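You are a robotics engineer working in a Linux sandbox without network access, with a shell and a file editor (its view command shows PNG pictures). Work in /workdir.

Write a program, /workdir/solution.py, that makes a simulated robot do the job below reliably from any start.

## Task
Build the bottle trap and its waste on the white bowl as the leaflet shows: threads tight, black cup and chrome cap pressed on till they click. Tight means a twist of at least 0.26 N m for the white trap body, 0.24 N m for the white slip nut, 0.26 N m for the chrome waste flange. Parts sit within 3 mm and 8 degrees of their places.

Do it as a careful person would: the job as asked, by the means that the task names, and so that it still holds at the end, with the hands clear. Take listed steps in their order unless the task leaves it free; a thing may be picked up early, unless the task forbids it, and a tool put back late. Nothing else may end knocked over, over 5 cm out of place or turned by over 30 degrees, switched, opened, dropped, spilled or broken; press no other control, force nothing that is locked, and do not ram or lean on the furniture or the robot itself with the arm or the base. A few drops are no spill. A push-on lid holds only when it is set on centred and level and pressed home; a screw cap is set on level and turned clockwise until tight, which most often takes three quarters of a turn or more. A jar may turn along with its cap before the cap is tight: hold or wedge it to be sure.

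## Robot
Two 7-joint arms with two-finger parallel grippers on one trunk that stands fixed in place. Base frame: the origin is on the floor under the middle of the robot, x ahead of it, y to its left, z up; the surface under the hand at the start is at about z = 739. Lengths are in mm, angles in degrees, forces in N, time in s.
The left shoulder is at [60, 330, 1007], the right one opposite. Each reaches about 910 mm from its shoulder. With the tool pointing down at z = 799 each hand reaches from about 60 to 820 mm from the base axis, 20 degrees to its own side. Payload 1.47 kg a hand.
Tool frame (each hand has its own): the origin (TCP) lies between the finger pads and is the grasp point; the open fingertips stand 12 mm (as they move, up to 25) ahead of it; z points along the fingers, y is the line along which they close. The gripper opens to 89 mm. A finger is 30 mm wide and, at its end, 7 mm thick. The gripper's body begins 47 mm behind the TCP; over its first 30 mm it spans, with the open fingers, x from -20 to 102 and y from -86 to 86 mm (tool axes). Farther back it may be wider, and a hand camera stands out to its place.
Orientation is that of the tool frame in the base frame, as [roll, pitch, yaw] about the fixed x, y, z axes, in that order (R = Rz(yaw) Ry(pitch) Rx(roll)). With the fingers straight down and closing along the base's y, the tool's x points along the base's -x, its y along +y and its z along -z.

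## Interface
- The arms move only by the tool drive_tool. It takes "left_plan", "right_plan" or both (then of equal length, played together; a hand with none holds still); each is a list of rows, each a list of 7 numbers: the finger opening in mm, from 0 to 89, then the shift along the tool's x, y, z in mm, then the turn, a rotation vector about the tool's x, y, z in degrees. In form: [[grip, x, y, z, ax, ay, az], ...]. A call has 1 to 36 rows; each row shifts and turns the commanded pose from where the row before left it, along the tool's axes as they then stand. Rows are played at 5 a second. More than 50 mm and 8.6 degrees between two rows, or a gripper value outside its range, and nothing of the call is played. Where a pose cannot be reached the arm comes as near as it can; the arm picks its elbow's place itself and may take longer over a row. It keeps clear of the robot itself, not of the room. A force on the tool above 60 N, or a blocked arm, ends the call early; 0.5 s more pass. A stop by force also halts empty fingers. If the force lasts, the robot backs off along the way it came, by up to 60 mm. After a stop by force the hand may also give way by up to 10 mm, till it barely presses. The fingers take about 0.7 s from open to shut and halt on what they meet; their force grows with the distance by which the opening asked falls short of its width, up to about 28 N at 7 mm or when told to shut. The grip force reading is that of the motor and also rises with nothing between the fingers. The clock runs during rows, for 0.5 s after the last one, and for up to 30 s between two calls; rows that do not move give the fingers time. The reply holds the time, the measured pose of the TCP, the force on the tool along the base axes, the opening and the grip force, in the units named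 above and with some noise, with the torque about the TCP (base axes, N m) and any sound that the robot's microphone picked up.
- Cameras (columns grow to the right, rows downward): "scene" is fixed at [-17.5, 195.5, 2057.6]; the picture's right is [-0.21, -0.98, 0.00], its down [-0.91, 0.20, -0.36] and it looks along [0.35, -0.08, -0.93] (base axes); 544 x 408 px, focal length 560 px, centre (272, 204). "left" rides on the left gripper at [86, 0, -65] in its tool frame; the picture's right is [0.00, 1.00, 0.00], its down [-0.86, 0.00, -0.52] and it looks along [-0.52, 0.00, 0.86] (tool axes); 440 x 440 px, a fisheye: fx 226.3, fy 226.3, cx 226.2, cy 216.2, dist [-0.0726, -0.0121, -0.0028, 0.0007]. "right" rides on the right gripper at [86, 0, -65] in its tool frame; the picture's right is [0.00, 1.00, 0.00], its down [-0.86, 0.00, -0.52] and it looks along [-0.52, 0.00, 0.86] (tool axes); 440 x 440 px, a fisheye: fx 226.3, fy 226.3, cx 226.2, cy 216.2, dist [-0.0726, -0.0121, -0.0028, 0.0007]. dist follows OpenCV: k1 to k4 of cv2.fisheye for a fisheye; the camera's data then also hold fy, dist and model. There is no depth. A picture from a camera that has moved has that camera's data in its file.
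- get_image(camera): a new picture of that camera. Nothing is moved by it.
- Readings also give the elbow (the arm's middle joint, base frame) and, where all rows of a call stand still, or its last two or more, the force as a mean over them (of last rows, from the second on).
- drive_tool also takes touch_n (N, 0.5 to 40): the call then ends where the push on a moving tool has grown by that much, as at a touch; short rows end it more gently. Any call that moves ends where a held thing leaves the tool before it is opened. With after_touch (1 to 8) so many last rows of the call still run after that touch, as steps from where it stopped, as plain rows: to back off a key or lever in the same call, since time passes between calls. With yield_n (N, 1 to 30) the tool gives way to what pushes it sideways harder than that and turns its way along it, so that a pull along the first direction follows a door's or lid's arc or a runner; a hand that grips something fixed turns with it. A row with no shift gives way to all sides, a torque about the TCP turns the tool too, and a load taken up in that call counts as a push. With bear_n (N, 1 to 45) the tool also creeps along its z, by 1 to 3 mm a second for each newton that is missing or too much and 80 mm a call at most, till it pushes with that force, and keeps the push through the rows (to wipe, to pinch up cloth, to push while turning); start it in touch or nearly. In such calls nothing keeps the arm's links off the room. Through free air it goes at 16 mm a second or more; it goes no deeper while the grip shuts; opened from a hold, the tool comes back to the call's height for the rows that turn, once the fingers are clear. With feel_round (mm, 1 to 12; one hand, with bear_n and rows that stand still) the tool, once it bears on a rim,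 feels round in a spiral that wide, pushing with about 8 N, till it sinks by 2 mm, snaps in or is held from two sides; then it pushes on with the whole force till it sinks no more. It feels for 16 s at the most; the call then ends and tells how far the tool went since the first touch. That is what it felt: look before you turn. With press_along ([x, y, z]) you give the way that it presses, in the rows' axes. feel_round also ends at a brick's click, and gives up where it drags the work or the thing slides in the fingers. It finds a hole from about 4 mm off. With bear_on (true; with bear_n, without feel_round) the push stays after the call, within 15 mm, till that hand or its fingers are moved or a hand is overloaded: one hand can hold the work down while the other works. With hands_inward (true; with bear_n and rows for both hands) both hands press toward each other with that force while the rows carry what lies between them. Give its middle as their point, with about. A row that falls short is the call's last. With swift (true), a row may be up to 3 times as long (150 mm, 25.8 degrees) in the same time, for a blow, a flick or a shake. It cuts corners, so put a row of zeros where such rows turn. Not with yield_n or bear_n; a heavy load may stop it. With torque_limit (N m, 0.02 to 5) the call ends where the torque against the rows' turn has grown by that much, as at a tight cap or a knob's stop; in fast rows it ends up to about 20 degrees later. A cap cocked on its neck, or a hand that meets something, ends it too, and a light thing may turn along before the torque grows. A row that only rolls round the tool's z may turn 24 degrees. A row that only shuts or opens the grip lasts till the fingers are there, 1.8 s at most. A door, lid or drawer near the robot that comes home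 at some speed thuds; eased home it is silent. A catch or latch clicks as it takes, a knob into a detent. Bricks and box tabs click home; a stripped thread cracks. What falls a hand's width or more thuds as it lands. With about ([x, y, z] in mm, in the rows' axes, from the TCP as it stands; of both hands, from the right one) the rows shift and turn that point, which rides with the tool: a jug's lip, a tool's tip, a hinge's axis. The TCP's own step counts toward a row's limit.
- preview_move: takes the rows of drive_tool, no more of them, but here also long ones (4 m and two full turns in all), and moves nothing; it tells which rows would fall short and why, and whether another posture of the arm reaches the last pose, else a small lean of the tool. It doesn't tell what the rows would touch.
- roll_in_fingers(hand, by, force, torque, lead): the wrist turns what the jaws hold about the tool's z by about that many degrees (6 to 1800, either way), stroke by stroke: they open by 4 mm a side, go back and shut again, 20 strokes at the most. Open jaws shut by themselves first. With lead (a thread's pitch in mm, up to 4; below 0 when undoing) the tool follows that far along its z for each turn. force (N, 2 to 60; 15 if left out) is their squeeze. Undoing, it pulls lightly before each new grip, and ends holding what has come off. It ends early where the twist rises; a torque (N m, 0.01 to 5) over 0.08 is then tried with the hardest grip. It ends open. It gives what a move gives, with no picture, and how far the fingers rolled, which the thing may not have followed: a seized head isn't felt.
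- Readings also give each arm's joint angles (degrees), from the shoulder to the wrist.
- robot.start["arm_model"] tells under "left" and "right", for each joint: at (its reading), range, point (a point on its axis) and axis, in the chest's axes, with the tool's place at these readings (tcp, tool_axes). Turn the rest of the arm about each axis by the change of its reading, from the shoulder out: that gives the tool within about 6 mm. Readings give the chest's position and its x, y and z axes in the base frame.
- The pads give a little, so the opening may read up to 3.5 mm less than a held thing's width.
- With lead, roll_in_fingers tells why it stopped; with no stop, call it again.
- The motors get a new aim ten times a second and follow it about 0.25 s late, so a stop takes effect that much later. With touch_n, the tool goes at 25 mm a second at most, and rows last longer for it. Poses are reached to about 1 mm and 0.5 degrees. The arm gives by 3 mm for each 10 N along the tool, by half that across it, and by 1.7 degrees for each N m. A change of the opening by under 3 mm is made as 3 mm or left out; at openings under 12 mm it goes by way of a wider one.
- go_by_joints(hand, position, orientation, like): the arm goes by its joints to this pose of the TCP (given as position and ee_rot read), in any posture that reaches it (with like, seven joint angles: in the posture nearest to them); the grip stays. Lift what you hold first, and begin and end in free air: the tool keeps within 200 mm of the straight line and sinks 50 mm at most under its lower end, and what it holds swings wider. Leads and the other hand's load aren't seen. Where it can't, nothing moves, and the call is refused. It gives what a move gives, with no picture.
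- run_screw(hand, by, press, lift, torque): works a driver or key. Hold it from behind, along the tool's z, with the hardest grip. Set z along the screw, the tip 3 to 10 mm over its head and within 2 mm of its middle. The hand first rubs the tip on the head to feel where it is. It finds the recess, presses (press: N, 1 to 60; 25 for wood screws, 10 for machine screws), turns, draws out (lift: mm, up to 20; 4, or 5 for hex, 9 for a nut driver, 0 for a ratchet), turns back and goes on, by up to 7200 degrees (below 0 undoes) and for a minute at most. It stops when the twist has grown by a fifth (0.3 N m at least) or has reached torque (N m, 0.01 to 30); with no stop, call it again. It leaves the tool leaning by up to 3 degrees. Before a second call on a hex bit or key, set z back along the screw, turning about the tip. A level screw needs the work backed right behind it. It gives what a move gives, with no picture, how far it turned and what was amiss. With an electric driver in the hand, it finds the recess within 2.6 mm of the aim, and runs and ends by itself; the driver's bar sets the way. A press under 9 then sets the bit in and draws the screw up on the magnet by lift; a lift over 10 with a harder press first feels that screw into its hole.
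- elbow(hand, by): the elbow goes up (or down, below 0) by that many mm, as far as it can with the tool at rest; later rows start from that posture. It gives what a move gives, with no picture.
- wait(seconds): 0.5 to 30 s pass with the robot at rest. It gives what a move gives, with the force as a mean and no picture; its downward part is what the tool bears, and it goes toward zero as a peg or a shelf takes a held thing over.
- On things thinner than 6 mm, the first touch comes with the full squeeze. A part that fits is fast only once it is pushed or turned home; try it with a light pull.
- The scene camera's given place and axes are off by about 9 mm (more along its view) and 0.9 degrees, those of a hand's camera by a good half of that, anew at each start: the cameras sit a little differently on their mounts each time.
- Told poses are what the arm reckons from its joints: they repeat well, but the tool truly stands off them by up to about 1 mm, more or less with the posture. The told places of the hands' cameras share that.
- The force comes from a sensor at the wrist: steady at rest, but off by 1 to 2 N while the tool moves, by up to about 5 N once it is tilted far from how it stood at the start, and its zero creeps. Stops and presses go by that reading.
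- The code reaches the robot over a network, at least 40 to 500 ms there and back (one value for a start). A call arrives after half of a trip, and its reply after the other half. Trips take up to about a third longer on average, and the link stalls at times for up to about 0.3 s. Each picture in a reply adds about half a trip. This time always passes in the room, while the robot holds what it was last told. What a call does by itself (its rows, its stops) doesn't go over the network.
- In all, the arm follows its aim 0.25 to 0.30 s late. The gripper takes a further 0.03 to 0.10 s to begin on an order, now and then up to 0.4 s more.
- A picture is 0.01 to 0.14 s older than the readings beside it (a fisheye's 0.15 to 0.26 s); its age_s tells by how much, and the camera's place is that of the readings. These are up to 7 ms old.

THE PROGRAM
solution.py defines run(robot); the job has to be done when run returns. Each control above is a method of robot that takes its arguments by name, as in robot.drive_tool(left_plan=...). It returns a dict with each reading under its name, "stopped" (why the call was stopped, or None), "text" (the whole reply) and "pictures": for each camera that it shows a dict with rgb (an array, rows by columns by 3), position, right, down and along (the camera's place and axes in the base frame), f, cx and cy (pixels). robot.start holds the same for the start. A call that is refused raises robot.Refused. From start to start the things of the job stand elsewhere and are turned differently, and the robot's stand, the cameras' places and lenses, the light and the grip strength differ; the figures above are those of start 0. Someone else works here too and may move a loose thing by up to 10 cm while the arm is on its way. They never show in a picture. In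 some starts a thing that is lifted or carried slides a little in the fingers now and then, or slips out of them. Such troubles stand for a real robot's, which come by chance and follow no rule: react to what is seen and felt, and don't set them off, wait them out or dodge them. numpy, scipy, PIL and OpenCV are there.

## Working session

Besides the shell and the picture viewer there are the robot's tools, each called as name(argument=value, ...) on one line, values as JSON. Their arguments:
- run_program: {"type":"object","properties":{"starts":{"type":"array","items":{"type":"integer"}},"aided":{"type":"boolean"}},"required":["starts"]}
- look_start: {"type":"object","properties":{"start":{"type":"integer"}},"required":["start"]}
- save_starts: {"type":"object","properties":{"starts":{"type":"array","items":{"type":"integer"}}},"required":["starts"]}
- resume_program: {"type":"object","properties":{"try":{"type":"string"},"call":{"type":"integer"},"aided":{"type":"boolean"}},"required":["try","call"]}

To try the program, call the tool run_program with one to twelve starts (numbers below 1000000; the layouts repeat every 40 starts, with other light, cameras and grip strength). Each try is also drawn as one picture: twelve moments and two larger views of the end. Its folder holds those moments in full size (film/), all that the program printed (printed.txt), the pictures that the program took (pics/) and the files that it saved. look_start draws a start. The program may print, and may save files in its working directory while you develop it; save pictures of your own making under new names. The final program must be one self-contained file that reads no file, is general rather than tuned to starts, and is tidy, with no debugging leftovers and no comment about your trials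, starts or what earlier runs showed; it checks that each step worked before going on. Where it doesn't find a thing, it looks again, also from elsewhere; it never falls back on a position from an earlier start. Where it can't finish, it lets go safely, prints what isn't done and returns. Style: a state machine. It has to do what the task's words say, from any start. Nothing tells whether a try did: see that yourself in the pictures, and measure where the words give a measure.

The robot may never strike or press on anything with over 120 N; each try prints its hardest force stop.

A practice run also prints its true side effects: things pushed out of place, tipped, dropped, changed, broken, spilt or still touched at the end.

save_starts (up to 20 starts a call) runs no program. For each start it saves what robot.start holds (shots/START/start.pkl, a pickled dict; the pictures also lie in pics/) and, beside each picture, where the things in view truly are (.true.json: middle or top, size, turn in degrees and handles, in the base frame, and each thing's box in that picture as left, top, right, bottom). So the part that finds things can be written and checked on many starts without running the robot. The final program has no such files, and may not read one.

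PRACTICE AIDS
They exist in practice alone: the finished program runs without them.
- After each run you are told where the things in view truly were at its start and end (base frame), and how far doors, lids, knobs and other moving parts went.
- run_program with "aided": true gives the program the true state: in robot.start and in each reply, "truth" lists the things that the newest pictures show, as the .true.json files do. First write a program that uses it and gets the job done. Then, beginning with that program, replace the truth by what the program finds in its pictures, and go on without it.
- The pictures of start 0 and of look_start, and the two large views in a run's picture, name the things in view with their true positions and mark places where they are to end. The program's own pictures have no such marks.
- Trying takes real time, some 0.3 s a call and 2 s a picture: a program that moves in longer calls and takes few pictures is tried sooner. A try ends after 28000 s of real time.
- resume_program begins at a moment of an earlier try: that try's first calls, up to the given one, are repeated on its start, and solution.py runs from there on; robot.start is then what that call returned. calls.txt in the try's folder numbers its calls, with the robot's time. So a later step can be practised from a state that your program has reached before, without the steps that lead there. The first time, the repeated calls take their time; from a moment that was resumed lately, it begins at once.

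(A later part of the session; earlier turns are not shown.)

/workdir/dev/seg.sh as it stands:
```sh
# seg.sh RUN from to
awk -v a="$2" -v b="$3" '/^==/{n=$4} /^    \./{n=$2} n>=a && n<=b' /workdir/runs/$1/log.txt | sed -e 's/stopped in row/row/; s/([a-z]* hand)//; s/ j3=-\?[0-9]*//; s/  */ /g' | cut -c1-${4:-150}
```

run_program(starts=[1034,1036,1037,1039,1017,1007,1010,1011,1012,1014,1016,1019], aided=true)

```text
start 1034: the program ran to its end; ended at 1310 s after 705 calls; force stops 0; side effects: none; picture: runs/040_start1034/film.png
truly, at the start (base frame, mm): green bowl seal middle [644.0, -23.0, 763.0], turned 11.0 degrees; grey inlet pipe middle [503.0, -91.0, 806.0], turned -172.0 degrees; blue cone washer middle [649.0, 200.0, 763.0], turned 168.0 degrees; yellow basin gasket middle [429.0, -380.0, 764.0], turned -33.0 degrees; teal hair catcher middle [522.0, -184.0, 781.0], turned -126.0 degrees; white trap body middle [451.0, 208.0, 783.0], turned -135.0 degrees; white slip nut middle [368.0, 18.0, 767.0], turned -166.0 degrees; black waste cup middle [635.0, -377.0, 782.0], turned 92.0 degrees; chrome waste flange middle [430.0, -234.0, 775.0], turned 176.0 degrees; chrome waste cap middle [540.0, -369.0, 768.0], turned 32.0 degrees; trap parts board middle [530.0, -80.0, 762.0], turned -87.0 degrees; white trap bowl middle [575.0, -78.0, 787.0], turned -87.0 degrees
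truly, at the end (base frame, mm): grey inlet pipe middle [574.0, -81.0, 904.0], turned 23.0 degrees; blue cone washer middle [574.0, -81.0, 888.0], turned 20.0 degrees; yellow basin gasket middle [574.0, -82.0, 981.0], turned 42.0 degrees; teal hair catcher middle [574.0, -81.0, 986.0], turned -97.0 degrees; white trap body middle [575.0, -95.0, 845.0], turned -89.0 degrees; white slip nut middle [574.0, -81.0, 887.0], turned -7.0 degrees; black waste cup middle [574.0, -81.0, 957.0], turned 151.0 degrees; chrome waste flange middle [574.0, -81.0, 977.0], turned 117.0 degrees; chrome waste cap middle [574.0, -81.0, 1007.0], turned 107.0 degrees
END built 10 t=1310 real=2483

start 1036: the program ran to its end; ended at 1367 s after 711 calls; force stops 0; side effects: none; picture: runs/040_start1036/film.png
truly, at the start (base frame, mm): green bowl seal middle [380.0, 42.0, 754.0], turned -124.0 degrees; grey inlet pipe middle [655.0, -38.0, 797.0], turned 39.0 degrees; blue cone washer middle [385.0, 238.0, 754.0], turned 23.0 degrees; yellow basin gasket middle [663.0, -157.0, 755.0], turned -56.0 degrees; teal hair catcher middle [543.0, -197.0, 771.0], turned 91.0 degrees; white trap body middle [515.0, 323.0, 769.0], turned -126.0 degrees; white slip nut middle [496.0, 1.0, 759.0], turned -67.0 degrees; black waste cup middle [572.0, -128.0, 772.0], turned 9.0 degrees; chrome waste flange middle [438.0, -123.0, 765.0], turned -49.0 degrees; chrome waste cap middle [572.0, -301.0, 758.0], turned 69.0 degrees; white trap bowl middle [578.0, -1.0, 777.0], turned -85.0 degrees; trap parts board middle [534.0, -5.0, 753.0], turned -85.0 degrees
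truly, at the end (base frame, mm): grey inlet pipe middle [577.0, -2.0, 894.0], turned -114.0 degrees; yellow basin gasket middle [577.0, -1.0, 971.0], turned -26.0 degrees; teal hair catcher middle [578.0, -1.0, 976.0], turned 135.0 degrees; white trap body middle [579.0, -16.0, 835.0], turned -84.0 degrees; white slip nut middle [577.0, -2.0, 877.0], turned 157.0 degrees; black waste cup middle [577.0, -2.0, 947.0], turned -15.0 degrees; chrome waste flange middle [577.0, -2.0, 967.0], turned -98.0 degrees; chrome waste cap middle [578.0, -1.0, 997.0], turned 129.0 degrees
END built 10 t=1366 real=2801

start 1037: the program ran to its end; ended at 1383 s after 757 calls; force stops 0; side effects: none; picture: runs/040_start1037/film.png
truly, at the start (base frame, mm): green bowl seal middle [548.0, 54.0, 754.0], turned -17.0 degrees; grey inlet pipe middle [486.0, -41.0, 797.0], turned -159.0 degrees; blue cone washer middle [440.0, 205.0, 754.0], turned 153.0 degrees; yellow basin gasket middle [514.0, -322.0, 755.0], turned -94.0 degrees; teal hair catcher middle [462.0, -232.0, 771.0], turned -74.0 degrees; white trap body middle [674.0, 264.0, 775.0], turned 167.0 degrees; white slip nut middle [352.0, -46.0, 757.0], turned -156.0 degrees; black waste cup middle [417.0, 87.0, 772.0], turned -69.0 degrees; chrome waste flange middle [419.0, -143.0, 765.0], turned -94.0 degrees; chrome waste cap middle [421.0, -321.0, 759.0], turned -176.0 degrees; white trap bowl middle [556.0, -42.0, 777.0], turned -94.0 degrees; trap parts board middle [511.0, -39.0, 753.0], turned -94.0 degrees
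truly, at the end (base frame, mm): grey inlet pipe middle [556.0, -42.0, 895.0], turned 46.0 degrees; yellow basin gasket middle [556.0, -42.0, 972.0], turned -95.0 degrees; white trap body middle [555.0, -56.0, 835.0], turned -94.0 degrees; white slip nut middle [556.0, -42.0, 877.0], turned -5.0 degrees; black waste cup middle [556.0, -42.0, 947.0], turned -70.0 degrees; chrome waste flange middle [556.0, -42.0, 967.0], turned -165.0 degrees; chrome waste cap middle [557.0, -42.0, 998.0], turned -167.0 degrees
END built 10 t=1382 real=2496 set_on(cap)@669: the chrome waste cap has slipped out

start 1039: the program ran to its end; ended at 1218 s after 720 calls; force stops 0; side effects: none; picture: runs/040_start1039/film.png
truly, at the start (base frame, mm): green bowl seal middle [359.0, 184.0, 755.0], turned 54.0 degrees; grey inlet pipe middle [550.0, 118.0, 798.0], turned -163.0 degrees; blue cone washer middle [355.0, 315.0, 755.0], turned 112.0 degrees; yellow basin gasket middle [520.0, -294.0, 747.0], turned -133.0 degrees; teal hair catcher middle [444.0, -123.0, 773.0], turned -16.0 degrees; white trap body middle [501.0, 349.0, 775.0], turned 30.0 degrees; white slip nut middle [364.0, -27.0, 761.0], turned -164.0 degrees; black waste cup middle [612.0, -182.0, 774.0], turned 45.0 degrees; chrome waste flange middle [454.0, -53.0, 767.0], turned -111.0 degrees; chrome waste cap middle [480.0, -205.0, 760.0], turned -91.0 degrees; white trap bowl middle [540.0, 58.0, 779.0], turned -91.0 degrees; trap parts board middle [495.0, 59.0, 754.0], turned -91.0 degrees; trap leaflet middle [813.0, 48.0, 875.0], turned -87.0 degrees
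truly, at the end (base frame, mm): grey inlet pipe middle [538.0, 58.0, 896.0], turned 138.0 degrees; yellow basin gasket middle [538.0, 58.0, 973.0], turned -55.0 degrees; white trap body middle [538.0, 45.0, 837.0], turned -91.0 degrees; white slip nut middle [539.0, 59.0, 879.0], turned 158.0 degrees; black waste cup middle [538.0, 58.0, 949.0], turned 62.0 degrees; chrome waste flange middle [538.0, 58.0, 969.0], turned -102.0 degrees; chrome waste cap middle [538.0, 59.0, 999.0], turned -76.0 degrees
END built 10 t=1218 real=2321

start 1017: the program ran to its end; ended at 966 s after 459 calls; force stops 0; side effects: tr bowl tipped; picture: runs/040_start1017/film.png
truly, at the start (base frame, mm): green bowl seal middle [295.0, -3.0, 752.0], turned 179.0 degrees; grey inlet pipe middle [578.0, -67.0, 798.0], turned -52.0 degrees; blue cone washer middle [486.0, 218.0, 755.0], turned 39.0 degrees; yellow basin gasket middle [362.0, -347.0, 756.0], turned -55.0 degrees; teal hair catcher middle [342.0, -262.0, 773.0], turned -2.0 degrees; white trap body middle [481.0, 102.0, 775.0], turned -97.0 degrees; white slip nut middle [420.0, -26.0, 761.0], turned -6.0 degrees; black waste cup middle [520.0, -152.0, 774.0], turned 34.0 degrees; chrome waste flange middle [392.0, -184.0, 767.0], turned 155.0 degrees; chrome waste cap middle [445.0, -328.0, 760.0], turned 10.0 degrees; white trap bowl middle [500.0, -45.0, 779.0], turned -91.0 degrees; trap parts board middle [455.0, -45.0, 754.0], turned -91.0 degrees; trap leaflet middle [754.0, -46.0, 874.0], turned -86.0 degrees
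truly, at the end (base frame, mm): green bowl seal middle [498.0, -32.0, 809.0], turned -15.0 degrees; grey inlet pipe middle [489.0, -210.0, 798.0], turned -51.0 degrees; blue cone washer middle [476.0, 252.0, 755.0], turned 40.0 degrees; yellow basin gasket middle [361.0, -315.0, 756.0], turned -54.0 degrees; teal hair catcher middle [340.0, -230.0, 773.0], turned -1.0 degrees; white trap body middle [506.0, -61.0, 825.0], turned -71.0 degrees; white slip nut middle [414.0, 7.0, 761.0], turned -5.0 degrees; black waste cup middle [516.0, -119.0, 774.0], turned 35.0 degrees; chrome waste flange middle [388.0, -152.0, 767.0], turned 156.0 degrees; chrome waste cap middle [444.0, -294.0, 760.0], turned 11.0 degrees
setbacks built 1 t=965 real=1481 aim_outlet(body)@285: the right hand has met something on its way | screw(body)@295: the right hand has met something on its way | screw(body)@305: the right hand has met something on its way | survey(body)@351: the white trap body isn't to be seen | screw(body)@362: the right hand has met something on its way | screw(body)@372: the right hand has met something on its way | locate(body)@459: there is no viewpoint within reach | locate(body)@459: there is no viewpoint within reach

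start 1007: the program ran to its end; ended at 1156 s after 698 calls; force stops 0; side effects: none; picture: runs/040_start1007/film.png
truly, at the start (base frame, mm): green bowl seal middle [314.0, 113.0, 752.0], turned -116.0 degrees; grey inlet pipe middle [548.0, -83.0, 795.0], turned -58.0 degrees; blue cone washer middle [367.0, 265.0, 752.0], turned -114.0 degrees; yellow basin gasket middle [534.0, -202.0, 753.0], turned 175.0 degrees; teal hair catcher middle [336.0, -231.0, 770.0], turned 19.0 degrees; white trap body middle [524.0, 316.0, 771.0], turned 141.0 degrees; white slip nut middle [363.0, 6.0, 758.0], turned -75.0 degrees; black waste cup middle [543.0, -8.0, 771.0], turned -167.0 degrees; chrome waste flange middle [308.0, -120.0, 764.0], turned 161.0 degrees; chrome waste cap middle [402.0, -262.0, 757.0], turned -92.0 degrees; white trap bowl middle [468.0, 0.0, 776.0], turned -92.0 degrees; trap parts board middle [423.0, 2.0, 751.0], turned -92.0 degrees; trap leaflet middle [736.0, -45.0, 872.0], turned -86.0 degrees
truly, at the end (base frame, mm): grey inlet pipe middle [469.0, 5.0, 893.0], turned -120.0 degrees; yellow basin gasket middle [469.0, 6.0, 970.0], turned -140.0 degrees; white trap body middle [468.0, -8.0, 834.0], turned -93.0 degrees; white slip nut middle [469.0, 6.0, 876.0], turned -82.0 degrees; black waste cup middle [469.0, 5.0, 946.0], turned -168.0 degrees; chrome waste flange middle [469.0, 5.0, 966.0], turned 166.0 degrees; chrome waste cap middle [468.0, 5.0, 996.0], turned -62.0 degrees
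END built 10 t=1156 real=2334

start 1010: the program ran to its end; ended at 1142 s after 685 calls; force stops 0; side effects: none; picture: runs/040_start1010/film.png
truly, at the start (base frame, mm): green bowl seal middle [328.0, 117.0, 751.0], turned 69.0 degrees; grey inlet pipe middle [600.0, 167.0, 795.0], turned -99.0 degrees; blue cone washer middle [442.0, 259.0, 752.0], turned 179.0 degrees; yellow basin gasket middle [573.0, -156.0, 753.0], turned 115.0 degrees; teal hair catcher middle [366.0, -62.0, 770.0], turned 105.0 degrees; white trap body middle [459.0, 352.0, 772.0], turned 20.0 degrees; white slip nut middle [349.0, 32.0, 758.0], turned -30.0 degrees; black waste cup middle [319.0, -175.0, 771.0], turned -8.0 degrees; chrome waste flange middle [469.0, -54.0, 764.0], turned 104.0 degrees; chrome waste cap middle [400.0, -184.0, 757.0], turned 30.0 degrees; white trap bowl middle [523.0, 58.0, 776.0], turned -95.0 degrees; trap parts board middle [479.0, 61.0, 751.0], turned -95.0 degrees; trap leaflet middle [790.0, 15.0, 871.0], turned -96.0 degrees
truly, at the end (base frame, mm): grey inlet pipe middle [523.0, 59.0, 893.0], turned -160.0 degrees; yellow basin gasket middle [523.0, 59.0, 970.0], turned 179.0 degrees; white trap body middle [522.0, 45.0, 834.0], turned -95.0 degrees; white slip nut middle [523.0, 58.0, 876.0], turned -115.0 degrees; black waste cup middle [523.0, 59.0, 946.0], turned -5.0 degrees; chrome waste flange middle [523.0, 59.0, 965.0], turned 111.0 degrees; chrome waste cap middle [522.0, 59.0, 996.0], turned 38.0 degrees
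END built 10 t=1142 real=2405

start 1011: the program ran to its end; ended at 1236 s after 681 calls; force stops 0; side effects: none; picture: runs/040_start1011/film.png
truly, at the start (base frame, mm): green bowl seal middle [459.0, -31.0, 751.0], turned 73.0 degrees; grey inlet pipe middle [556.0, -118.0, 794.0], turned -92.0 degrees; blue cone washer middle [682.0, 257.0, 751.0], turned -125.0 degrees; yellow basin gasket middle [678.0, -295.0, 752.0], turned -24.0 degrees; teal hair catcher middle [563.0, -233.0, 769.0], turned 146.0 degrees; white trap body middle [712.0, 170.0, 771.0], turned 80.0 degrees; white slip nut middle [405.0, -180.0, 753.0], turned -95.0 degrees; black waste cup middle [695.0, -163.0, 770.0], turned 23.0 degrees; chrome waste flange middle [488.0, -147.0, 763.0], turned -97.0 degrees; chrome waste cap middle [478.0, -320.0, 756.0], turned 122.0 degrees; white trap bowl middle [630.0, -53.0, 775.0], turned -97.0 degrees; trap parts board middle [586.0, -48.0, 750.0], turned -97.0 degrees; trap leaflet middle [892.0, -72.0, 870.0], turned -103.0 degrees
truly, at the end (base frame, mm): grey inlet pipe middle [630.0, -54.0, 892.0], turned 111.0 degrees; blue cone washer middle [630.0, -55.0, 876.0], turned -22.0 degrees; yellow basin gasket middle [629.0, -54.0, 969.0], turned -24.0 degrees; teal hair catcher middle [629.0, -54.0, 974.0], turned 132.0 degrees; white trap body middle [628.0, -68.0, 833.0], turned -96.0 degrees; white slip nut middle [630.0, -54.0, 875.0], turned -81.0 degrees; black waste cup middle [630.0, -54.0, 945.0], turned 51.0 degrees; chrome waste flange middle [630.0, -54.0, 965.0], turned 176.0 degrees; chrome waste cap middle [629.0, -54.0, 995.0], turned 93.0 degrees
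END built 10 t=1236 real=2278

start 1012: the program ran to its end; ended at 1368 s after 794 calls; force stops 0; side effects: none; picture: runs/040_start1012/film.png
truly, at the start (base frame, mm): green bowl seal middle [399.0, 92.0, 753.0], turned -63.0 degrees; grey inlet pipe middle [488.0, -90.0, 796.0], turned 32.0 degrees; blue cone washer middle [522.0, 251.0, 753.0], turned 171.0 degrees; yellow basin gasket middle [613.0, -9.0, 754.0], turned 155.0 degrees; teal hair catcher middle [379.0, -280.0, 770.0], turned 57.0 degrees; white trap body middle [604.0, 232.0, 772.0], turned -175.0 degrees; white slip nut middle [321.0, -40.0, 755.0], turned -85.0 degrees; black waste cup middle [415.0, -41.0, 771.0], turned 54.0 degrees; chrome waste flange middle [366.0, -125.0, 764.0], turned 160.0 degrees; chrome waste cap middle [483.0, -202.0, 757.0], turned 59.0 degrees; white trap bowl middle [532.0, -26.0, 776.0], turned -96.0 degrees; trap parts board middle [487.0, -21.0, 752.0], turned -96.0 degrees; trap leaflet middle [805.0, -95.0, 872.0], turned -82.0 degrees
truly, at the end (base frame, mm): grey inlet pipe middle [531.0, -29.0, 893.0], turned -97.0 degrees; yellow basin gasket middle [531.0, -29.0, 970.0], turned 138.0 degrees; teal hair catcher middle [531.0, -30.0, 975.0], turned 118.0 degrees; white trap body middle [529.0, -43.0, 834.0], turned -97.0 degrees; white slip nut middle [531.0, -30.0, 876.0], turned -159.0 degrees; black waste cup middle [531.0, -29.0, 946.0], turned 37.0 degrees; chrome waste flange middle [531.0, -29.0, 966.0], turned 73.0 degrees; chrome waste cap middle [531.0, -30.0, 996.0], turned 105.0 degrees
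END built 10 t=1368 real=2749 grasp(washer)@366: the blue cone washer has moved | locate(washer)@372: the blue cone washer has gone

start 1014: the program ran to its end; ended at 1213 s after 713 calls; force stops 0; side effects: none; picture: runs/040_start1014/film.png
truly, at the start (base frame, mm): green bowl seal middle [684.0, 0.0, 758.0], turned 23.0 degrees; grey inlet pipe middle [569.0, -91.0, 801.0], turned -27.0 degrees; blue cone washer middle [700.0, 236.0, 758.0], turned 31.0 degrees; yellow basin gasket middle [681.0, -316.0, 759.0], turned 38.0 degrees; teal hair catcher middle [493.0, -251.0, 776.0], turned -177.0 degrees; white trap body middle [578.0, 214.0, 778.0], turned 104.0 degrees; white slip nut middle [468.0, 83.0, 764.0], turned 143.0 degrees; black waste cup middle [592.0, 84.0, 777.0], turned -155.0 degrees; chrome waste flange middle [465.0, -129.0, 770.0], turned -148.0 degrees; chrome waste cap middle [587.0, -226.0, 763.0], turned 94.0 degrees; trap parts board middle [566.0, -12.0, 757.0], turned -89.0 degrees; white trap bowl middle [611.0, -11.0, 782.0], turned -89.0 degrees
truly, at the end (base frame, mm): grey inlet pipe middle [611.0, -11.0, 899.0], turned -175.0 degrees; yellow basin gasket middle [611.0, -11.0, 976.0], turned 38.0 degrees; teal hair catcher middle [611.0, -11.0, 980.0], turned -116.0 degrees; white trap body middle [610.0, -25.0, 840.0], turned -91.0 degrees; white slip nut middle [611.0, -11.0, 882.0], turned -105.0 degrees; black waste cup middle [611.0, -11.0, 951.0], turned -151.0 degrees; chrome waste flange middle [611.0, -11.0, 971.0], turned -142.0 degrees; chrome waste cap middle [610.0, -11.0, 1002.0], turned 153.0 degrees
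END built 10 t=1213 real=2431 screw(flange)@600: the fingers have missed the chrome waste flange

start 1016: the program ran to its end; ended at 1182 s after 671 calls; force stops 0; side effects: none; picture: runs/040_start1016/film.png
truly, at the start (base frame, mm): green bowl seal middle [389.0, -18.0, 753.0], turned 173.0 degrees; grey inlet pipe middle [427.0, 122.0, 796.0], turned 161.0 degrees; blue cone washer middle [469.0, 193.0, 753.0], turned 116.0 degrees; yellow basin gasket middle [524.0, -199.0, 754.0], turned 133.0 degrees; teal hair catcher middle [402.0, -279.0, 770.0], turned -40.0 degrees; white trap body middle [564.0, 295.0, 773.0], turned -14.0 degrees; white slip nut middle [347.0, 80.0, 757.0], turned 81.0 degrees; black waste cup middle [616.0, -148.0, 771.0], turned 88.0 degrees; chrome waste flange middle [388.0, -106.0, 764.0], turned -6.0 degrees; chrome waste cap middle [409.0, -188.0, 757.0], turned -150.0 degrees; white trap bowl middle [545.0, 6.0, 776.0], turned -91.0 degrees; trap parts board middle [500.0, 7.0, 752.0], turned -91.0 degrees; trap leaflet middle [794.0, -108.0, 872.0], turned -94.0 degrees
truly, at the end (base frame, mm): grey inlet pipe middle [545.0, 7.0, 894.0], turned 167.0 degrees; yellow basin gasket middle [545.0, 7.0, 971.0], turned 164.0 degrees; white trap body middle [544.0, -6.0, 834.0], turned -94.0 degrees; white slip nut middle [545.0, 8.0, 876.0], turned 102.0 degrees; black waste cup middle [545.0, 7.0, 946.0], turned 109.0 degrees; chrome waste flange middle [545.0, 7.0, 966.0], turned 13.0 degrees; chrome waste cap middle [546.0, 8.0, 996.0], turned -150.0 degrees
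END built 10 t=1182 real=2316

start 1019: the program ran to its end; ended at 714 s after 449 calls; force stops 5, the hardest at 93 N; side effects: tr bowl tipped; picture: runs/040_start1019/film.png
truly, at the start (base frame, mm): green bowl seal middle [340.0, -92.0, 756.0], turned 86.0 degrees; grey inlet pipe middle [595.0, 39.0, 802.0], turned 172.0 degrees; blue cone washer middle [397.0, 272.0, 759.0], turned -171.0 degrees; yellow basin gasket middle [407.0, 81.0, 760.0], turned 166.0 degrees; teal hair catcher middle [461.0, -254.0, 776.0], turned 144.0 degrees; white trap body middle [557.0, 223.0, 779.0], turned -105.0 degrees; white slip nut middle [612.0, 135.0, 764.0], turned 102.0 degrees; black waste cup middle [521.0, -77.0, 777.0], turned 40.0 degrees; chrome waste flange middle [414.0, -89.0, 770.0], turned -85.0 degrees; chrome waste cap middle [486.0, -174.0, 764.0], turned -56.0 degrees; white trap bowl middle [535.0, 31.0, 782.0], turned -85.0 degrees; trap parts board middle [490.0, 28.0, 758.0], turned -85.0 degrees
truly, at the end (base frame, mm): grey inlet pipe middle [473.0, 265.0, 778.0], turned -121.0 degrees; yellow basin gasket middle [407.0, 82.0, 760.0], turned 166.0 degrees; teal hair catcher middle [461.0, -254.0, 776.0], turned 144.0 degrees; white trap body middle [425.0, 305.0, 779.0], turned 63.0 degrees; white slip nut middle [462.0, 270.0, 779.0], turned -113.0 degrees; black waste cup middle [521.0, -77.0, 777.0], turned 40.0 degrees; chrome waste flange middle [414.0, -89.0, 770.0], turned -85.0 degrees; chrome waste cap middle [486.0, -174.0, 764.0], turned -56.0 degrees; white trap bowl middle [366.0, 321.0, 785.0], turned 61.0 degrees; trap parts board middle [490.0, 28.0, 758.0], turned -85.0 degrees; trap leaflet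 middle [806.0, 5.0, 878.0], turned -94.0 degrees
setbacks built 4 t=714 real=1241 screw(nut)@416: the right hand has met something on its way | set_on(nut)@437: the grey inlet pipe is no longer seen at its place | set_down(nut)@440: the left arm didn't get there: stopped in row 5 (left hand): the force on the tool passed its limit at 91 N (the readings are from  | set_down(nut)@441: the left arm didn't get there: stopped (left hand): the force on the tool passed its limit at 90 N (the readings are from after the | set_down(nut)@442: the left arm didn't get there: stopped (left hand): the force on the tool passed its limit at 93 N (the readings are from after the | set_down(nut)@443: the left arm didn't get there: stopped (left hand): the force on the tool passed its limit at 80 N (the readings are from after the | set_down(nut)@444: the left arm didn't get there: stopped (left hand): the force on the tool passed its limit at 61 N (the readings are from after the | set_down(nut)@449: something is under the white slip nut
```

```bash
cd /workdir/dev; sh seg.sh 040_start1017 225 286 150 | grep -v "twist\|fit \|set_grip<\(bear\|release\)\|go_round" | tail -62
```

```text
 . 225 451s r bear<release 4 [498.7 -44.6 889.4] F [-0.5 -1.4 1.8] Tz 0.01 g 41.2 
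 . 229 460s r bear<turn 4 [499.1 -44.4 888.6] F [ 0.4 -0.2 16.9] Tz -0.02 g 41.6 
 . 230 468s r turn<run_on 36 [499.6 -44.8 886.5] F [ 0.6 -1.9 20. ] Tz 0.02 g 41.6 
 . 231 469s r bear<release 4 [499.2 -44.4 886.9] F [ 0.3 -1.4 1.1] Tz 0.00 g 41.6 
 . 235 478s r bear<turn 4 [499.4 -44.1 886.5] F [ 0.3 -0.5 17.3] Tz -0.01 g 42.0 
 . 236 486s r turn<run_on 36 [500. -44.8 884.4] F [ 0.4 -1. 19.9] Tz 0.02 g 42.0 
 . 237 488s r bear<release 4 [499.3 -44.3 884.6] F [ 1. -0.9 1. ] Tz -0.01 g 42.0 
 . 241 496s r bear<turn 4 [499.4 -44.3 884.3] F [-0.2 -0.7 17.6] Tz 0.00 g 42.0 
 . 242 502s r turn<run_on 25 [499.9 -45. 882.8] F [ 0.8 -1.1 17.7] Tz 0.04 g 42.0 
 . 243 510s r turn<run_on 36 [499.4 -45.4 882.4] F [-0.2 -0.6 0.8] Tz 0.00 g 42.0 row 30 : the torque grew by the amount asked
 . 244 511s r bear<release 1 [499.4 -44.9 882.4] F [ 0.2 -2.1 1.3] Tz 0.02 g 42.0 
 . 248 520s r turn<screw_body 5 [499.6 -43.8 883.2] F [ 0.5 -0.1 -0.4] Tz 0.00 g 42.0 
 . 249 521s r bear<release 1 [499.6 -44.1 883.2] F [ 0.2 -0.2 0.3] Tz 0.00 g 42.0 
 . 252 526s r set_grip<change_hold 1 [499.6 -43.3 882.9] F [ 0. -0.1 0.2] Tz 0.01 g 66.0 
 . 253 528s r reach_in<descend 5 [499.3 -44. 859.2] F [0. 0.1 0.4] Tz 0.01 g 66.0 
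 . 255 532s l set_grip<go 1 [ 360.3 439.8 1086.7] F [ 0. 0.5 -0.1] Tz -0.01 g 42.8 
 . 256 535s l go<approach J [437.7 65.9 897.3] F [ 0. 0.2 -1. ] Tz -0.01 g 42.8 dq5
 . 257 537s l go<approach 7 [496.3 25.3 825.8] F [ 0.5 0.3 -0.8] Tz -0.06 g 42.8 
 . 258 540s l reach_in<screw_body 9 [497.3 3.3 788.4] F [ 0.5 0.2 -0.7] Tz -0.06 g 42.8 
 . 259 542s l screw_body<screw 7 [497.9 -5.9 787.9] F [ 0.3 1.3 -1.3] Tz -0.05 g 43.6 row 7 : TOUCH
 . 260 543s r bear<screw_body 2 [499.3 -44.4 859.4] F [ 0.6 -1.3 10.6] Tz 0.01 g 52.0 
 . 261 546s l screw_body<screw 6 [497.9 -8.7 788.1] F [ 0.5 17.4 -1.1] Tz 0.01 g 44.5 
 . 262 547s r turn<nip 1 [499.8 -46.4 859.4] F [ 0. -6.1 12. ] Tz 0.44 g 52.0 
 . 263 549s r turn<nip 1 [499.8 -46.3 859.4] F [-0.1 -6. 11.9] Tz 0.34 g 52.0 
 . 264 551s r turn<nip 1 [499.7 -45.8 859.4] F [ 0.4 -0.3 0.7] Tz -0.02 g 52.0 row 1 : the held thing left the tool
 . 265 552s r bear<turn 2 [499.6 -45.5 859.2] F [ 0.7 -2.5 10.9] Tz 0.06 g 52.0 
 . 266 553s r turn<nip 1 [499.4 -45.2 859.2] F [-1.3 -3.2 12.4] Tz 0.63 g 52.0 
 . 267 554s r turn<nip 1 [499.4 -45.3 859.2] F [-1.5 -2.6 12.2] Tz 0.54 g 52.0 
 . 268 556s l screw_body<screw 5 [495.5 -8.4 790.9] F [ 5.5 -14.9 -1.6] Tz -0.13 g 51.2 
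 . 269 558s l back_out<go 4 [495.1 29.6 822.9] F [ 0.5 0.2 -1.3] Tz -0.05 g 43.2 row 4 : the held thing left the tool
 . 270 560s l back_out<go 1 [495.7 30. 822.6] F [ 0.3 0.2 -1.4] Tz -0.04 g 43.2 
 . 271 562s l go<park 4 [436.9 70.4 892.5] F [ 0.5 0.4 -1.2] Tz -0.06 g 43.2 
 . 272 564s l go<park J [ 360.1 439.7 1087. ] F [0.1 0.9 0. ] Tz 0.00 g 43.2 dq1
 . 273 565s r bear<release 1 [498. -43.9 860.5] F [-3. -1.1 1.5] Tz 0.12 g 52.0 
== check body 274 567s real 1016
 . 275 569s r back_out<go 6 [499.2 -43.7 938.3] F [ 0.3 0.1 -0.1] Tz 0.01 g 66.4 
 . 276 572s r go<look_at J [499.1 -43.5 934.9] F [ 0.1 -0.2 0.2] Tz -0.01 g 66.4 dq0
 . 279 577s r go<look_at J [498.9 -43.9 934.4] F [0.1 0. 0.2] Tz 0.00 g 66.4 dq3
 outlet 0.62 yaw 289 true [508.0, -61.0, 828.0] z15 yaw-72 t35 bowl yaw-146 t35 body yaw-72
== aim_outlet body 281 578s real 1025
 . 282 582s r set_grip<go 1 [498.9 -43.9 934.6] F [0.2 0.1 0.3] Tz 0.00 g 54.3 
 . 283 585s r go<approach J [502.5 -40.6 939.1] F [0.3 0. 0. ] Tz 0.00 g 54.3 dq3
 wrench right 0 -290.8745250118865 -2.8745250118864476
 . 284 588s r reach_in<descend 11 [502.9 -40.6 897.9] F [ 0.1 -0.6 0.8] Tz 0.00 g 54.3 row 10 : TOUCH
 . 285 590s r reach_in<descend 7 [502.5 -40.9 897.6] F [ 0. -0.6 0.7] Tz 0.00 g 54.3 row 3 : TOUCH
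AIM_OUTLET: the right hand has met something on its way
== recover body 285 590s real 1037
 . 286 591s r back_out<recover 3 [502.5 -40.6 937.8] F [ 0.1 -0.3 0. ] Tz 0.00 g 54.3 
== inspect body 286 591s real 1039
```

```bash
cd /workdir/dev; sh seg.sh 040_start1019 384 441 150 | grep -v "fit see_load\|fit find_on" | tail -70
```

```text
== choose washer 384 611s real 1035
== locate nut 384 611s real 1035
 . 385 614s l go<look_at J [638.3 169.1 898.7] F [-0.4 0.2 0.6] Tz 0.01 g 47.9 dq1
 . 386 616s l go<look_at 4 [611.8 135. 856.5] F [-0.3 0.1 0.8] Tz 0.00 g 47.9 
 . 389 620s l go<look_at J [612.4 135.1 856.7] F [-0.5 0.1 0.5] Tz -0.01 g 47.9 dq3
 refine nut 0.84 true [612.0, 135.0, 764.0] z-1 yaw102 t0 err [-0.1 0.3 0.8] t0.0 yaw0 bowl yaw136 t0 body yaw-15
 fit is_at nut 0.82 moved [-0. 0.2 -0. ] true [612.0, 135.0, 764.0] z-1 yaw102 t0 err [-0.2 0.4 0.8] t0.0 yaw0 bowl yaw136 t0 body yaw-15
== grasp nut 391 621s real 1046
 . 392 623s l set_grip<go 1 [612.5 135.1 856.8] F [-0.6 0.2 0.5] Tz -0.01 g 63.9 
 . 393 625s l go<approach J [611.9 135.4 832.4] F [-0.3 0.1 0.6] Tz 0.00 g 63.9 dq0
 fit is_at nut 0.88 moved [-0.1 -0.2 0. ] true [612.0, 135.0, 764.0] z-1 yaw102 t0 err [-0.2 0.1 0.8] t0.0 yaw0 bowl yaw136 t0 body yaw-15
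 refine nut 0.85 true [612.0, 135.0, 764.0] z-1 yaw102 t0 err [-0.2 0.2 0.8] t0.0 yaw0 bowl yaw136 t0 body yaw-15
 . 396 629s l reach_in<grasp 10 [612.5 135. 784.2] F [-0.4 -0.2 0.5] Tz 0.00 g 63.9 
 . 397 630s l set_grip<grasp 1 [612. 134.9 784.2] F [-0.4 0.1 0.7] Tz 0.00 g 49.6 
 . 398 632s l back_out<grasp 4 [611.7 135. 832.1] F [-0.4 -0.2 0.4] Tz 0.00 g 49.6 
 load left lean 0 State.SET_ON
== set_on nut 400 633s real 1061
 . 401 635s l go<approach 3 [611.7 135.2 911.4] F [-0.5 -0.1 0.1] Tz -0.01 g 49.6 
 . 402 636s l go<approach J [ 535.1 31.2 1073.4] F [-0.4 0. 0. ] Tz 0.00 g 49.1 dq0
 . 403 638s l go<approach 5 [535.1 31.6 993.6] F [-0.6 0.2 0.8] Tz 0.00 g 49.1 
 support 0.75 [-0.5 -0.6 0. ] true [534.0, 31.0, 900.0] z97 yaw-144 t0 err [0.5 0.3 0.3] t0.0 yaw0
 . 406 640s l set_on<run 3 [534.8 31.6 981.6] F [-0.5 0.3 0.7] Tz -0.01 g 49.1 
 . 407 648s l lower<set_on 34 [535.7 31.5 910.3] F [0. 0.3 1.1] Tz 0.00 g 49.1 row 34 : TOUCH
 . 408 649s l set_grip<let_go 1 [535.7 31.5 910.1] F [-0.3 0.3 0.7] Tz 0.00 g 64.4 
 . 409 651s l back_out<let_go 6 [534.9 31.7 993.8] F [-0.1 0.4 0.7] Tz 0.00 g 64.4 
== screw nut 409 651s real 1090
 . 410 653s l set_grip<go 1 [535. 31.7 993.4] F [-0.2 0.3 0.6] Tz 0.00 g 61.2 
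 . 411 657s l go<approach J [534.9 31. 998.2] F [-0.3 0.3 0.6] Tz -0.01 g 61.2 dq2
 wrench left 0 3.823398015997725 291.8233980159977
 . 412 658s r set_grip<go 1 [ 360. -439.8 1086.7] F [-0.2 0.3 -0.1] Tz 0.03 g 56.4 
 . 413 660s r go<approach J [582.7 -48.4 903. ] F [-0.4 0.7 0. ] Tz 0.04 g 56.4 dq1
 . 414 661s r go<approach 2 [582.8 -48.9 883.2] F [-0.3 0.7 -0.3] Tz 0.05 g 56.4 
 . 415 664s r reach_in<screw_held 10 [570.8 -27.2 858.8] F [-0.1 0.8 -0.2] Tz 0.06 g 56.4 row 10 : TOUCH
 . 416 665s r reach_in<screw_held 7 [570.5 -26.3 856.7] F [-0.3 0.6 -0.4] Tz 0.03 g 56.4 row 5 : TOUCH
SCREW: the right hand has met something on its way
== recover nut 416 665s real 1108
 . 417 666s r back_out<recover 3 [582.9 -48.7 882.4] F [-0.5 0.9 -0.3] Tz 0.04 g 56.4 
== inspect nut 417 666s real 1109
 . 418 668s r go<park 1 [583. -49.5 902.7] F [-0.4 0.6 -0.3] Tz 0.03 g 56.4 
 . 419 670s r go<park J [ 359.8 -440. 1086.6] F [ 0. 0.4 -0.2] Tz 0.04 g 56.4 dq1
 . 420 672s l go<look_at J [ 534.7 31.9 1003.3] F [0.1 0.5 0.9] Tz 0.00 g 61.2 dq3
 . 423 677s l go<look_at J [ 534.5 31.4 1003.5] F [-0.1 0.4 0.9] Tz 0.00 g 61.2 dq1
 outlet 0.76 yaw -7 true [548.0, 30.0, 841.0] z44 yaw-9 t0 bowl yaw136 t0 body yaw-9
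== grasp nut 425 678s real 1121
 . 426 682s l set_grip<go 1 [ 534.5 31.4 1003.5] F [-0.3 0.2 1. ] Tz 0.00 g 64.4 
 . 427 684s l go<approach J [535.3 32.2 993.1] F [-0.2 0.4 0.6] Tz 0.01 g 64.4 dq2
 . 430 689s l reach_in<grasp 17 [535. 32.4 909.7] F [-0.3 0.2 0.9] Tz 0.01 g 64.4 
 . 431 690s l set_grip<grasp 1 [535. 32.4 909.7] F [-0.5 0.3 1. ] Tz 0.01 g 49.6 
 . 432 692s l back_out<grasp 6 [534.6 32.8 993.3] F [ 0. 0.4 -0.3] Tz 0.00 g 49.6 
 load left lean 0 State.SET_ON
== set_on nut 434 693s real 1145
 . 435 695s l go<approach J [534.4 31. 993.7] F [-0.2 0.4 -0.4] Tz 0.00 g 49.6 dq3
 support 0.22 [0. 0.1 0. ] true [534.0, 30.0, 985.0] z182 yaw-115 t1 err [ 0.5 1.5 -84.7] t0.0 yaw0
SET_ON: the grey inlet pipe is no longer seen at its place
== recover nut 437 696s real 1155
== set_down nut 437 696s real 1155
 . 438 698s l go<approach 1 [ 522.3 39.5 1006.8] F [-0.8 0.3 -0.6] Tz 0.01 g 49.6 
 . 439 699s l go<approach J [471.6 202.5 913. ] F [-0.2 0.3 -0.1] Tz 0.00 g 49.6 dq10
 . 440 701s l go<approach 5 [481.6 199. 903.1] F [-1.6 0.7 5.5] Tz 0.01 g 48.8 row 5 : the force on the tool passed its limit at 91 N (the readings ar
SET_DOWN: the left arm didn't get there: row 5 : the force on the tool passed its limit at 91 N (the readings are from after the stop); the commanded 
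== recover nut 440 701s real 1178
== set_down nut 440 701s real 1178
 . 441 702s l go<approach J [493.5 212.7 904.8] F [-1.5 -2. 5.9] Tz 0.01 g 49.6 dq15 stopped : the force on the tool passed its limit at 90 N (the rea
SET_DOWN: the left arm didn't get there: stopped : the force on the tool passed its limit at 90 N (the readings are from after the stop); the commande
== recover nut 441 702s real 1190
== set_down nut 441 702s real 1190
```

```bash
cd /workdir; wc -l src/*.py; cat /tmp/move1.txt | cut -c1-200 | head -70
```

```text
   134 src/a_geom.py
    76 src/b_cam.py
   108 src/c_shape.py
   107 src/d_fit.py
   156 src/e_kit.py
   242 src/e_search.py
   270 src/f_arm.py
   305 src/g_plan.py
   117 src/h_wrench.py
   626 src/i_build.py
  2141 total
  HIT 13 grasp green bowl seal 2.4
  HIT 15 grasp yellow basin gasket 1.5
  HIT 15 grasp yellow basin gasket 2.0
  UNREACH set_on right [445.57 151.18 898.54]
0 OK cpu 47 t 993 calls 663 pics 102 seal:r0 body:l-59 W38/2.1/d61 pipe:l0 washer:l45 nut:l0 cup:l0 gasket:r0 flange:l0 catcher:l20 cap:l10
1 OK cpu 35 t 976 calls 658 pics 102 seal:l45 body:l-85 W38/1.8/d60 pipe:l0 washer:l45 nut:l0 cup:l0 gasket:l0 flange:l0 catcher:l10 cap:l0
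2 OK cpu 64 t 1040 calls 688 pics 106 seal:r0 body:l60 W38/1.7/d65 pipe:l10 washer:l45 nut:l-19 cup:r-119* cup:r-74 gasket:r0 flange:l10 catcher:l20 cap:l10 Pcap/l10
3 OK cpu 72 t 1098 calls 718 pics 106 Pbowl/r10 seal:l0 body:l-124* body:l-85 W38/2.4/d32 pipe:l10 washer:l45 nut:l10 cup:r30 gasket:r45 flange:l20 catcher:r30 cap:l20 Pcap/l15
4 OK cpu 53 t 980 calls 658 pics 102 seal:r0 body:l60 W38/2.0/d50 pipe:r0 washer:r45 nut:r0 cup:r0 gasket:r0 flange:r0 catcher:l10 cap:r0
5 OK cpu 54 t 999 calls 668 pics 102 seal:r0 body:l75 W38/1.8/d56 pipe:l0 washer:l45 nut:l-9 cup:l0 gasket:r0 flange:l0 catcher:l10 cap:l0
6 OK cpu 61 t 1044 calls 688 pics 102 seal:r0 body:l75 W38/4.0/d21 pipe:r20 washer:l45 nut:r20 cup:r20 gasket:l45 flange:l20 catcher:l20 cap:r20 Pcap/r15
7 OK cpu 47 t 992 calls 661 pics 102 seal:r0 body:l86 W38/2.9/d34 pipe:l10 washer:l45 nut:l0 cup:l-9 gasket:l0 flange:l0 catcher:l0 cap:l20
8 OK cpu 58 t 1016 calls 685 pics 106 seal:r0 pipe:r10* body:l-85 W38/5.8/d32 pipe:l0 washer:l45 nut:l-9 cup:l0 gasket:l0 flange:l10 catcher:l0 cap:l0
9 FAIL cpu 68 t 924 calls 609 pics 92 seal:r0 pipe:r0* body:r-85 W38/2.2/d41 pipe:r0 washer:r45 nut:r-9 cup:r0 gasket:r0 flange:r-19 !locate(catcher): there is no viewpoint within reach
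10 OK cpu 41 t 993 calls 669 pics 102 seal:r0 body:l60 W38/2.0/d58 pipe:l0 washer:l45 nut:l0 cup:l0 gasket:l0 flange:l0 catcher:l0 cap:l0
11 OK cpu 56 t 1007 calls 666 pics 102 seal:r0 body:l100 W38/1.8/d60 pipe:r10 washer:l45 nut:l20 cup:r10 gasket:r0 flange:r10 catcher:r10 cap:r10
12 OK cpu 55 t 1036 calls 691 pics 106 seal:r0 pipe:r0* body:l75 W38/2.0/d50 pipe:r0 washer:l45 nut:l0 cup:r0 gasket:r0 flange:l0 catcher:r0 cap:r0
13 FAIL cpu 41 t 722 calls 479 pics 74 seal:l0 body:l-85 W38/2.3/d40 pipe:r0 washer:r45 nut:r-19 cup:r0 !locate(gasket): there is no viewpoint within reach
14 OK cpu 56 t 997 calls 667 pics 102 seal:r0 body:r-74 W38/5.3/d50 pipe:r10 washer:l45 nut:r10 A7 cup:l-19 gasket:r0 flange:r10 catcher:r10 cap:r10 Pcap/r10
15 OK cpu 43 t 988 calls 662 pics 102 seal:r0 body:r-85 W38/2.1/d60 pipe:l0 washer:l45 nut:l0 cup:r10 gasket:l0 flange:l0 catcher:l0 cap:l20
16 OK cpu 45 t 983 calls 656 pics 100 seal:r0 body:l60 W38/1.8/d60 pipe:l0 washer:l45 nut:r0 cup:r0 gasket:r0 flange:r0 catcher:r0 cap:r0
17 OK cpu 49 t 1027 calls 686 pics 106 seal:r0 pipe:r0* body:l75 W38/2.1/d47 pipe:r0 washer:r45 nut:r0 cup:r0 gasket:r45 flange:r0 catcher:l10 cap:r0
18 OK cpu 50 t 1016 calls 686 pics 106 seal:r0 Pseal/r5 pipe:r0* body:l-85 W38/3.7/d25 pipe:r0 washer:l45 nut:l0 cup:l0 gasket:r0 flange:r0 catcher:l0 cap:l0
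19 OK cpu 53 t 1015 calls 684 pics 106 seal:l0 pipe:l0* body:l-99 W38/7.0/d27 pipe:l0 washer:l45 nut:l-19 cup:l10 gasket:l0 flange:l20 catcher:r0 cap:r10
20 OK cpu 55 t 1020 calls 692 pics 106 seal:r0 pipe:l0* body:l75 - W38/2.5/d-35 pipe:l0 washer:l45 nut:l0 cup:r-19 gasket:r0 flange:l0 catcher:l10 cap:l0
21 OK cpu 50 t 1002 calls 673 pics 102 seal:r45 body:l60 - W38/3.0/d-32 pipe:l0 washer:r45 nut:r-9 cup:l0 gasket:r0 flange:r0 catcher:l10 cap:l0
22 OK cpu 53 t 1004 calls 667 pics 102 seal:r0 body:l75 W38/3.0/d31 pipe:r0 washer:r45 nut:r0 cup:r0 gasket:r0 flange:l10 catcher:r0 cap:r-9
23 OK cpu 53 t 1020 calls 684 pics 106 seal:r0 pipe:r0* body:r-74 W38/4.1/d33 pipe:l0 washer:r45 A14 nut:r-19 cup:r0 gasket:r0 flange:r0 catcher:r0 cap:r0
24 OK cpu 84 t 1148 calls 757 pics 110 seal:r0 pipe:r0* body:l-124* body:l-85 W38/1.7/d62 pipe:r20 washer:l45 Pwasher/l15 nut:l20 cup:r20 gasket:r45 flange:r20 catcher:r20 cap:r20 Pcap/r15
25 OK cpu 52 t 1034 calls 695 pics 106 seal:r0 pipe:r0* body:l60 W38/6.8/d23 pipe:r0 washer:r45 nut:r0 cup:l0 gasket:r0 flange:r0 catcher:r0 cap:r0
26 OK cpu 49 t 999 calls 667 pics 102 seal:r0 body:l75 - W38/2.9/d-30 pipe:r20 washer:l45 nut:r0 cup:r10 gasket:r0 flange:r10 catcher:r10 cap:r10
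27 OK cpu 46 t 971 calls 653 pics 102 seal:r0 body:l75 - pipe:l0 washer:l45 nut:l0 cup:l10 gasket:r0 flange:r0 catcher:l0 cap:l10
28 OK cpu 62 t 1108 calls 723 pics 102 Pbowl/l10 seal:r0 body:l-99 - W38/3.2/d-24 pipe:r20 washer:r45 Pwasher/r10 nut:r20 cup:l-44 gasket:r45 flange:r20 catcher:r20 cap:r20 Pcap/r15
29 OK cpu 55 t 994 calls 669 pics 102 seal:r0 body:l86 W38/2.3/d52 pipe:l-44 washer:l45 nut:l0 cup:l0 gasket:l0 flange:l-9 catcher:l0 cap:l0
30 OK cpu 55 t 993 calls 661 pics 102 seal:r0 body:r-74 W38/3.5/d30 pipe:r0 washer:r45 nut:r0 cup:l20 gasket:r0 A14 flange:r-19 catcher:r0 cap:r0
31 OK cpu 64 t 1081 calls 712 pics 106 seal:l0 pipe:r10* body:l75 W38/1.8/d63 pipe:r20 washer:r45 Pwasher/r10 nut:r10 cup:r10 gasket:r45 A7 flange:r-19 catcher:r20 cap:r20 Pcap/r15
32 OK cpu 60 t 1002 calls 669 pics 102 seal:r0 body:r-74 W38/2.5/d39 pipe:r20 washer:r45 nut:l20 cup:r-19 gasket:r0 flange:r0 catcher:l10 cap:l0
33 FAIL cpu 57 t 898 calls 591 pics 88 seal:r0 body:l100 W38/2.1/d45 pipe:r0 washer:r45 nut:r0 cup:r0 gasket:r0 flange:l10 !locate(catcher): there is no viewpoint within reach
34 OK cpu 51 t 1001 calls 676 pics 106 seal:r0 pipe:r0* body:l75 W38/1.8/d56 pipe:r0 washer:l45 nut:r20 cup:r0 gasket:r0 flange:r0 catcher:r0 cap:r0
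35 OK cpu 69 t 1201 calls 797 pics 116 Pbowl/r10 seal:l0 body:l-44 - W38/6.5/d-24 pipe:l20 Ppipe/l2 washer:l45 Pwasher/l15 nut:l20 !grasp(cup): there is no way to take the black waste cup cup:r30 Pcup
36 OK cpu 60 t 1028 calls 677 pics 102 seal:r0 body:l75 W38/1.9/d55 pipe:r10 washer:l45 nut:r10 cup:r10 gasket:r0 flange:l10 catcher:r10 cap:r10
37 OK cpu 50 t 1003 calls 678 pics 106 seal:r0 pipe:r0* body:l100 W38/1.9/d53 pipe:r0 washer:r45 nut:r0 cup:r0 gasket:r0 flange:r0 catcher:r0 cap:r0
38 OK cpu 51 t 1005 calls 669 pics 102 seal:l0 body:l75 W38/3.0/d54 pipe:r0 washer:l45 nut:l0 cup:l0 gasket:r0 flange:r0 catcher:l10 cap:l0
39 OK cpu 48 t 1019 calls 687 pics 106 seal:r0 pipe:l0* body:l75 W38/1.8/d59 pipe:l0 washer:l45 nut:l0 cup:l20 gasket:r0 flange:l10 catcher:l0 cap:l0
```

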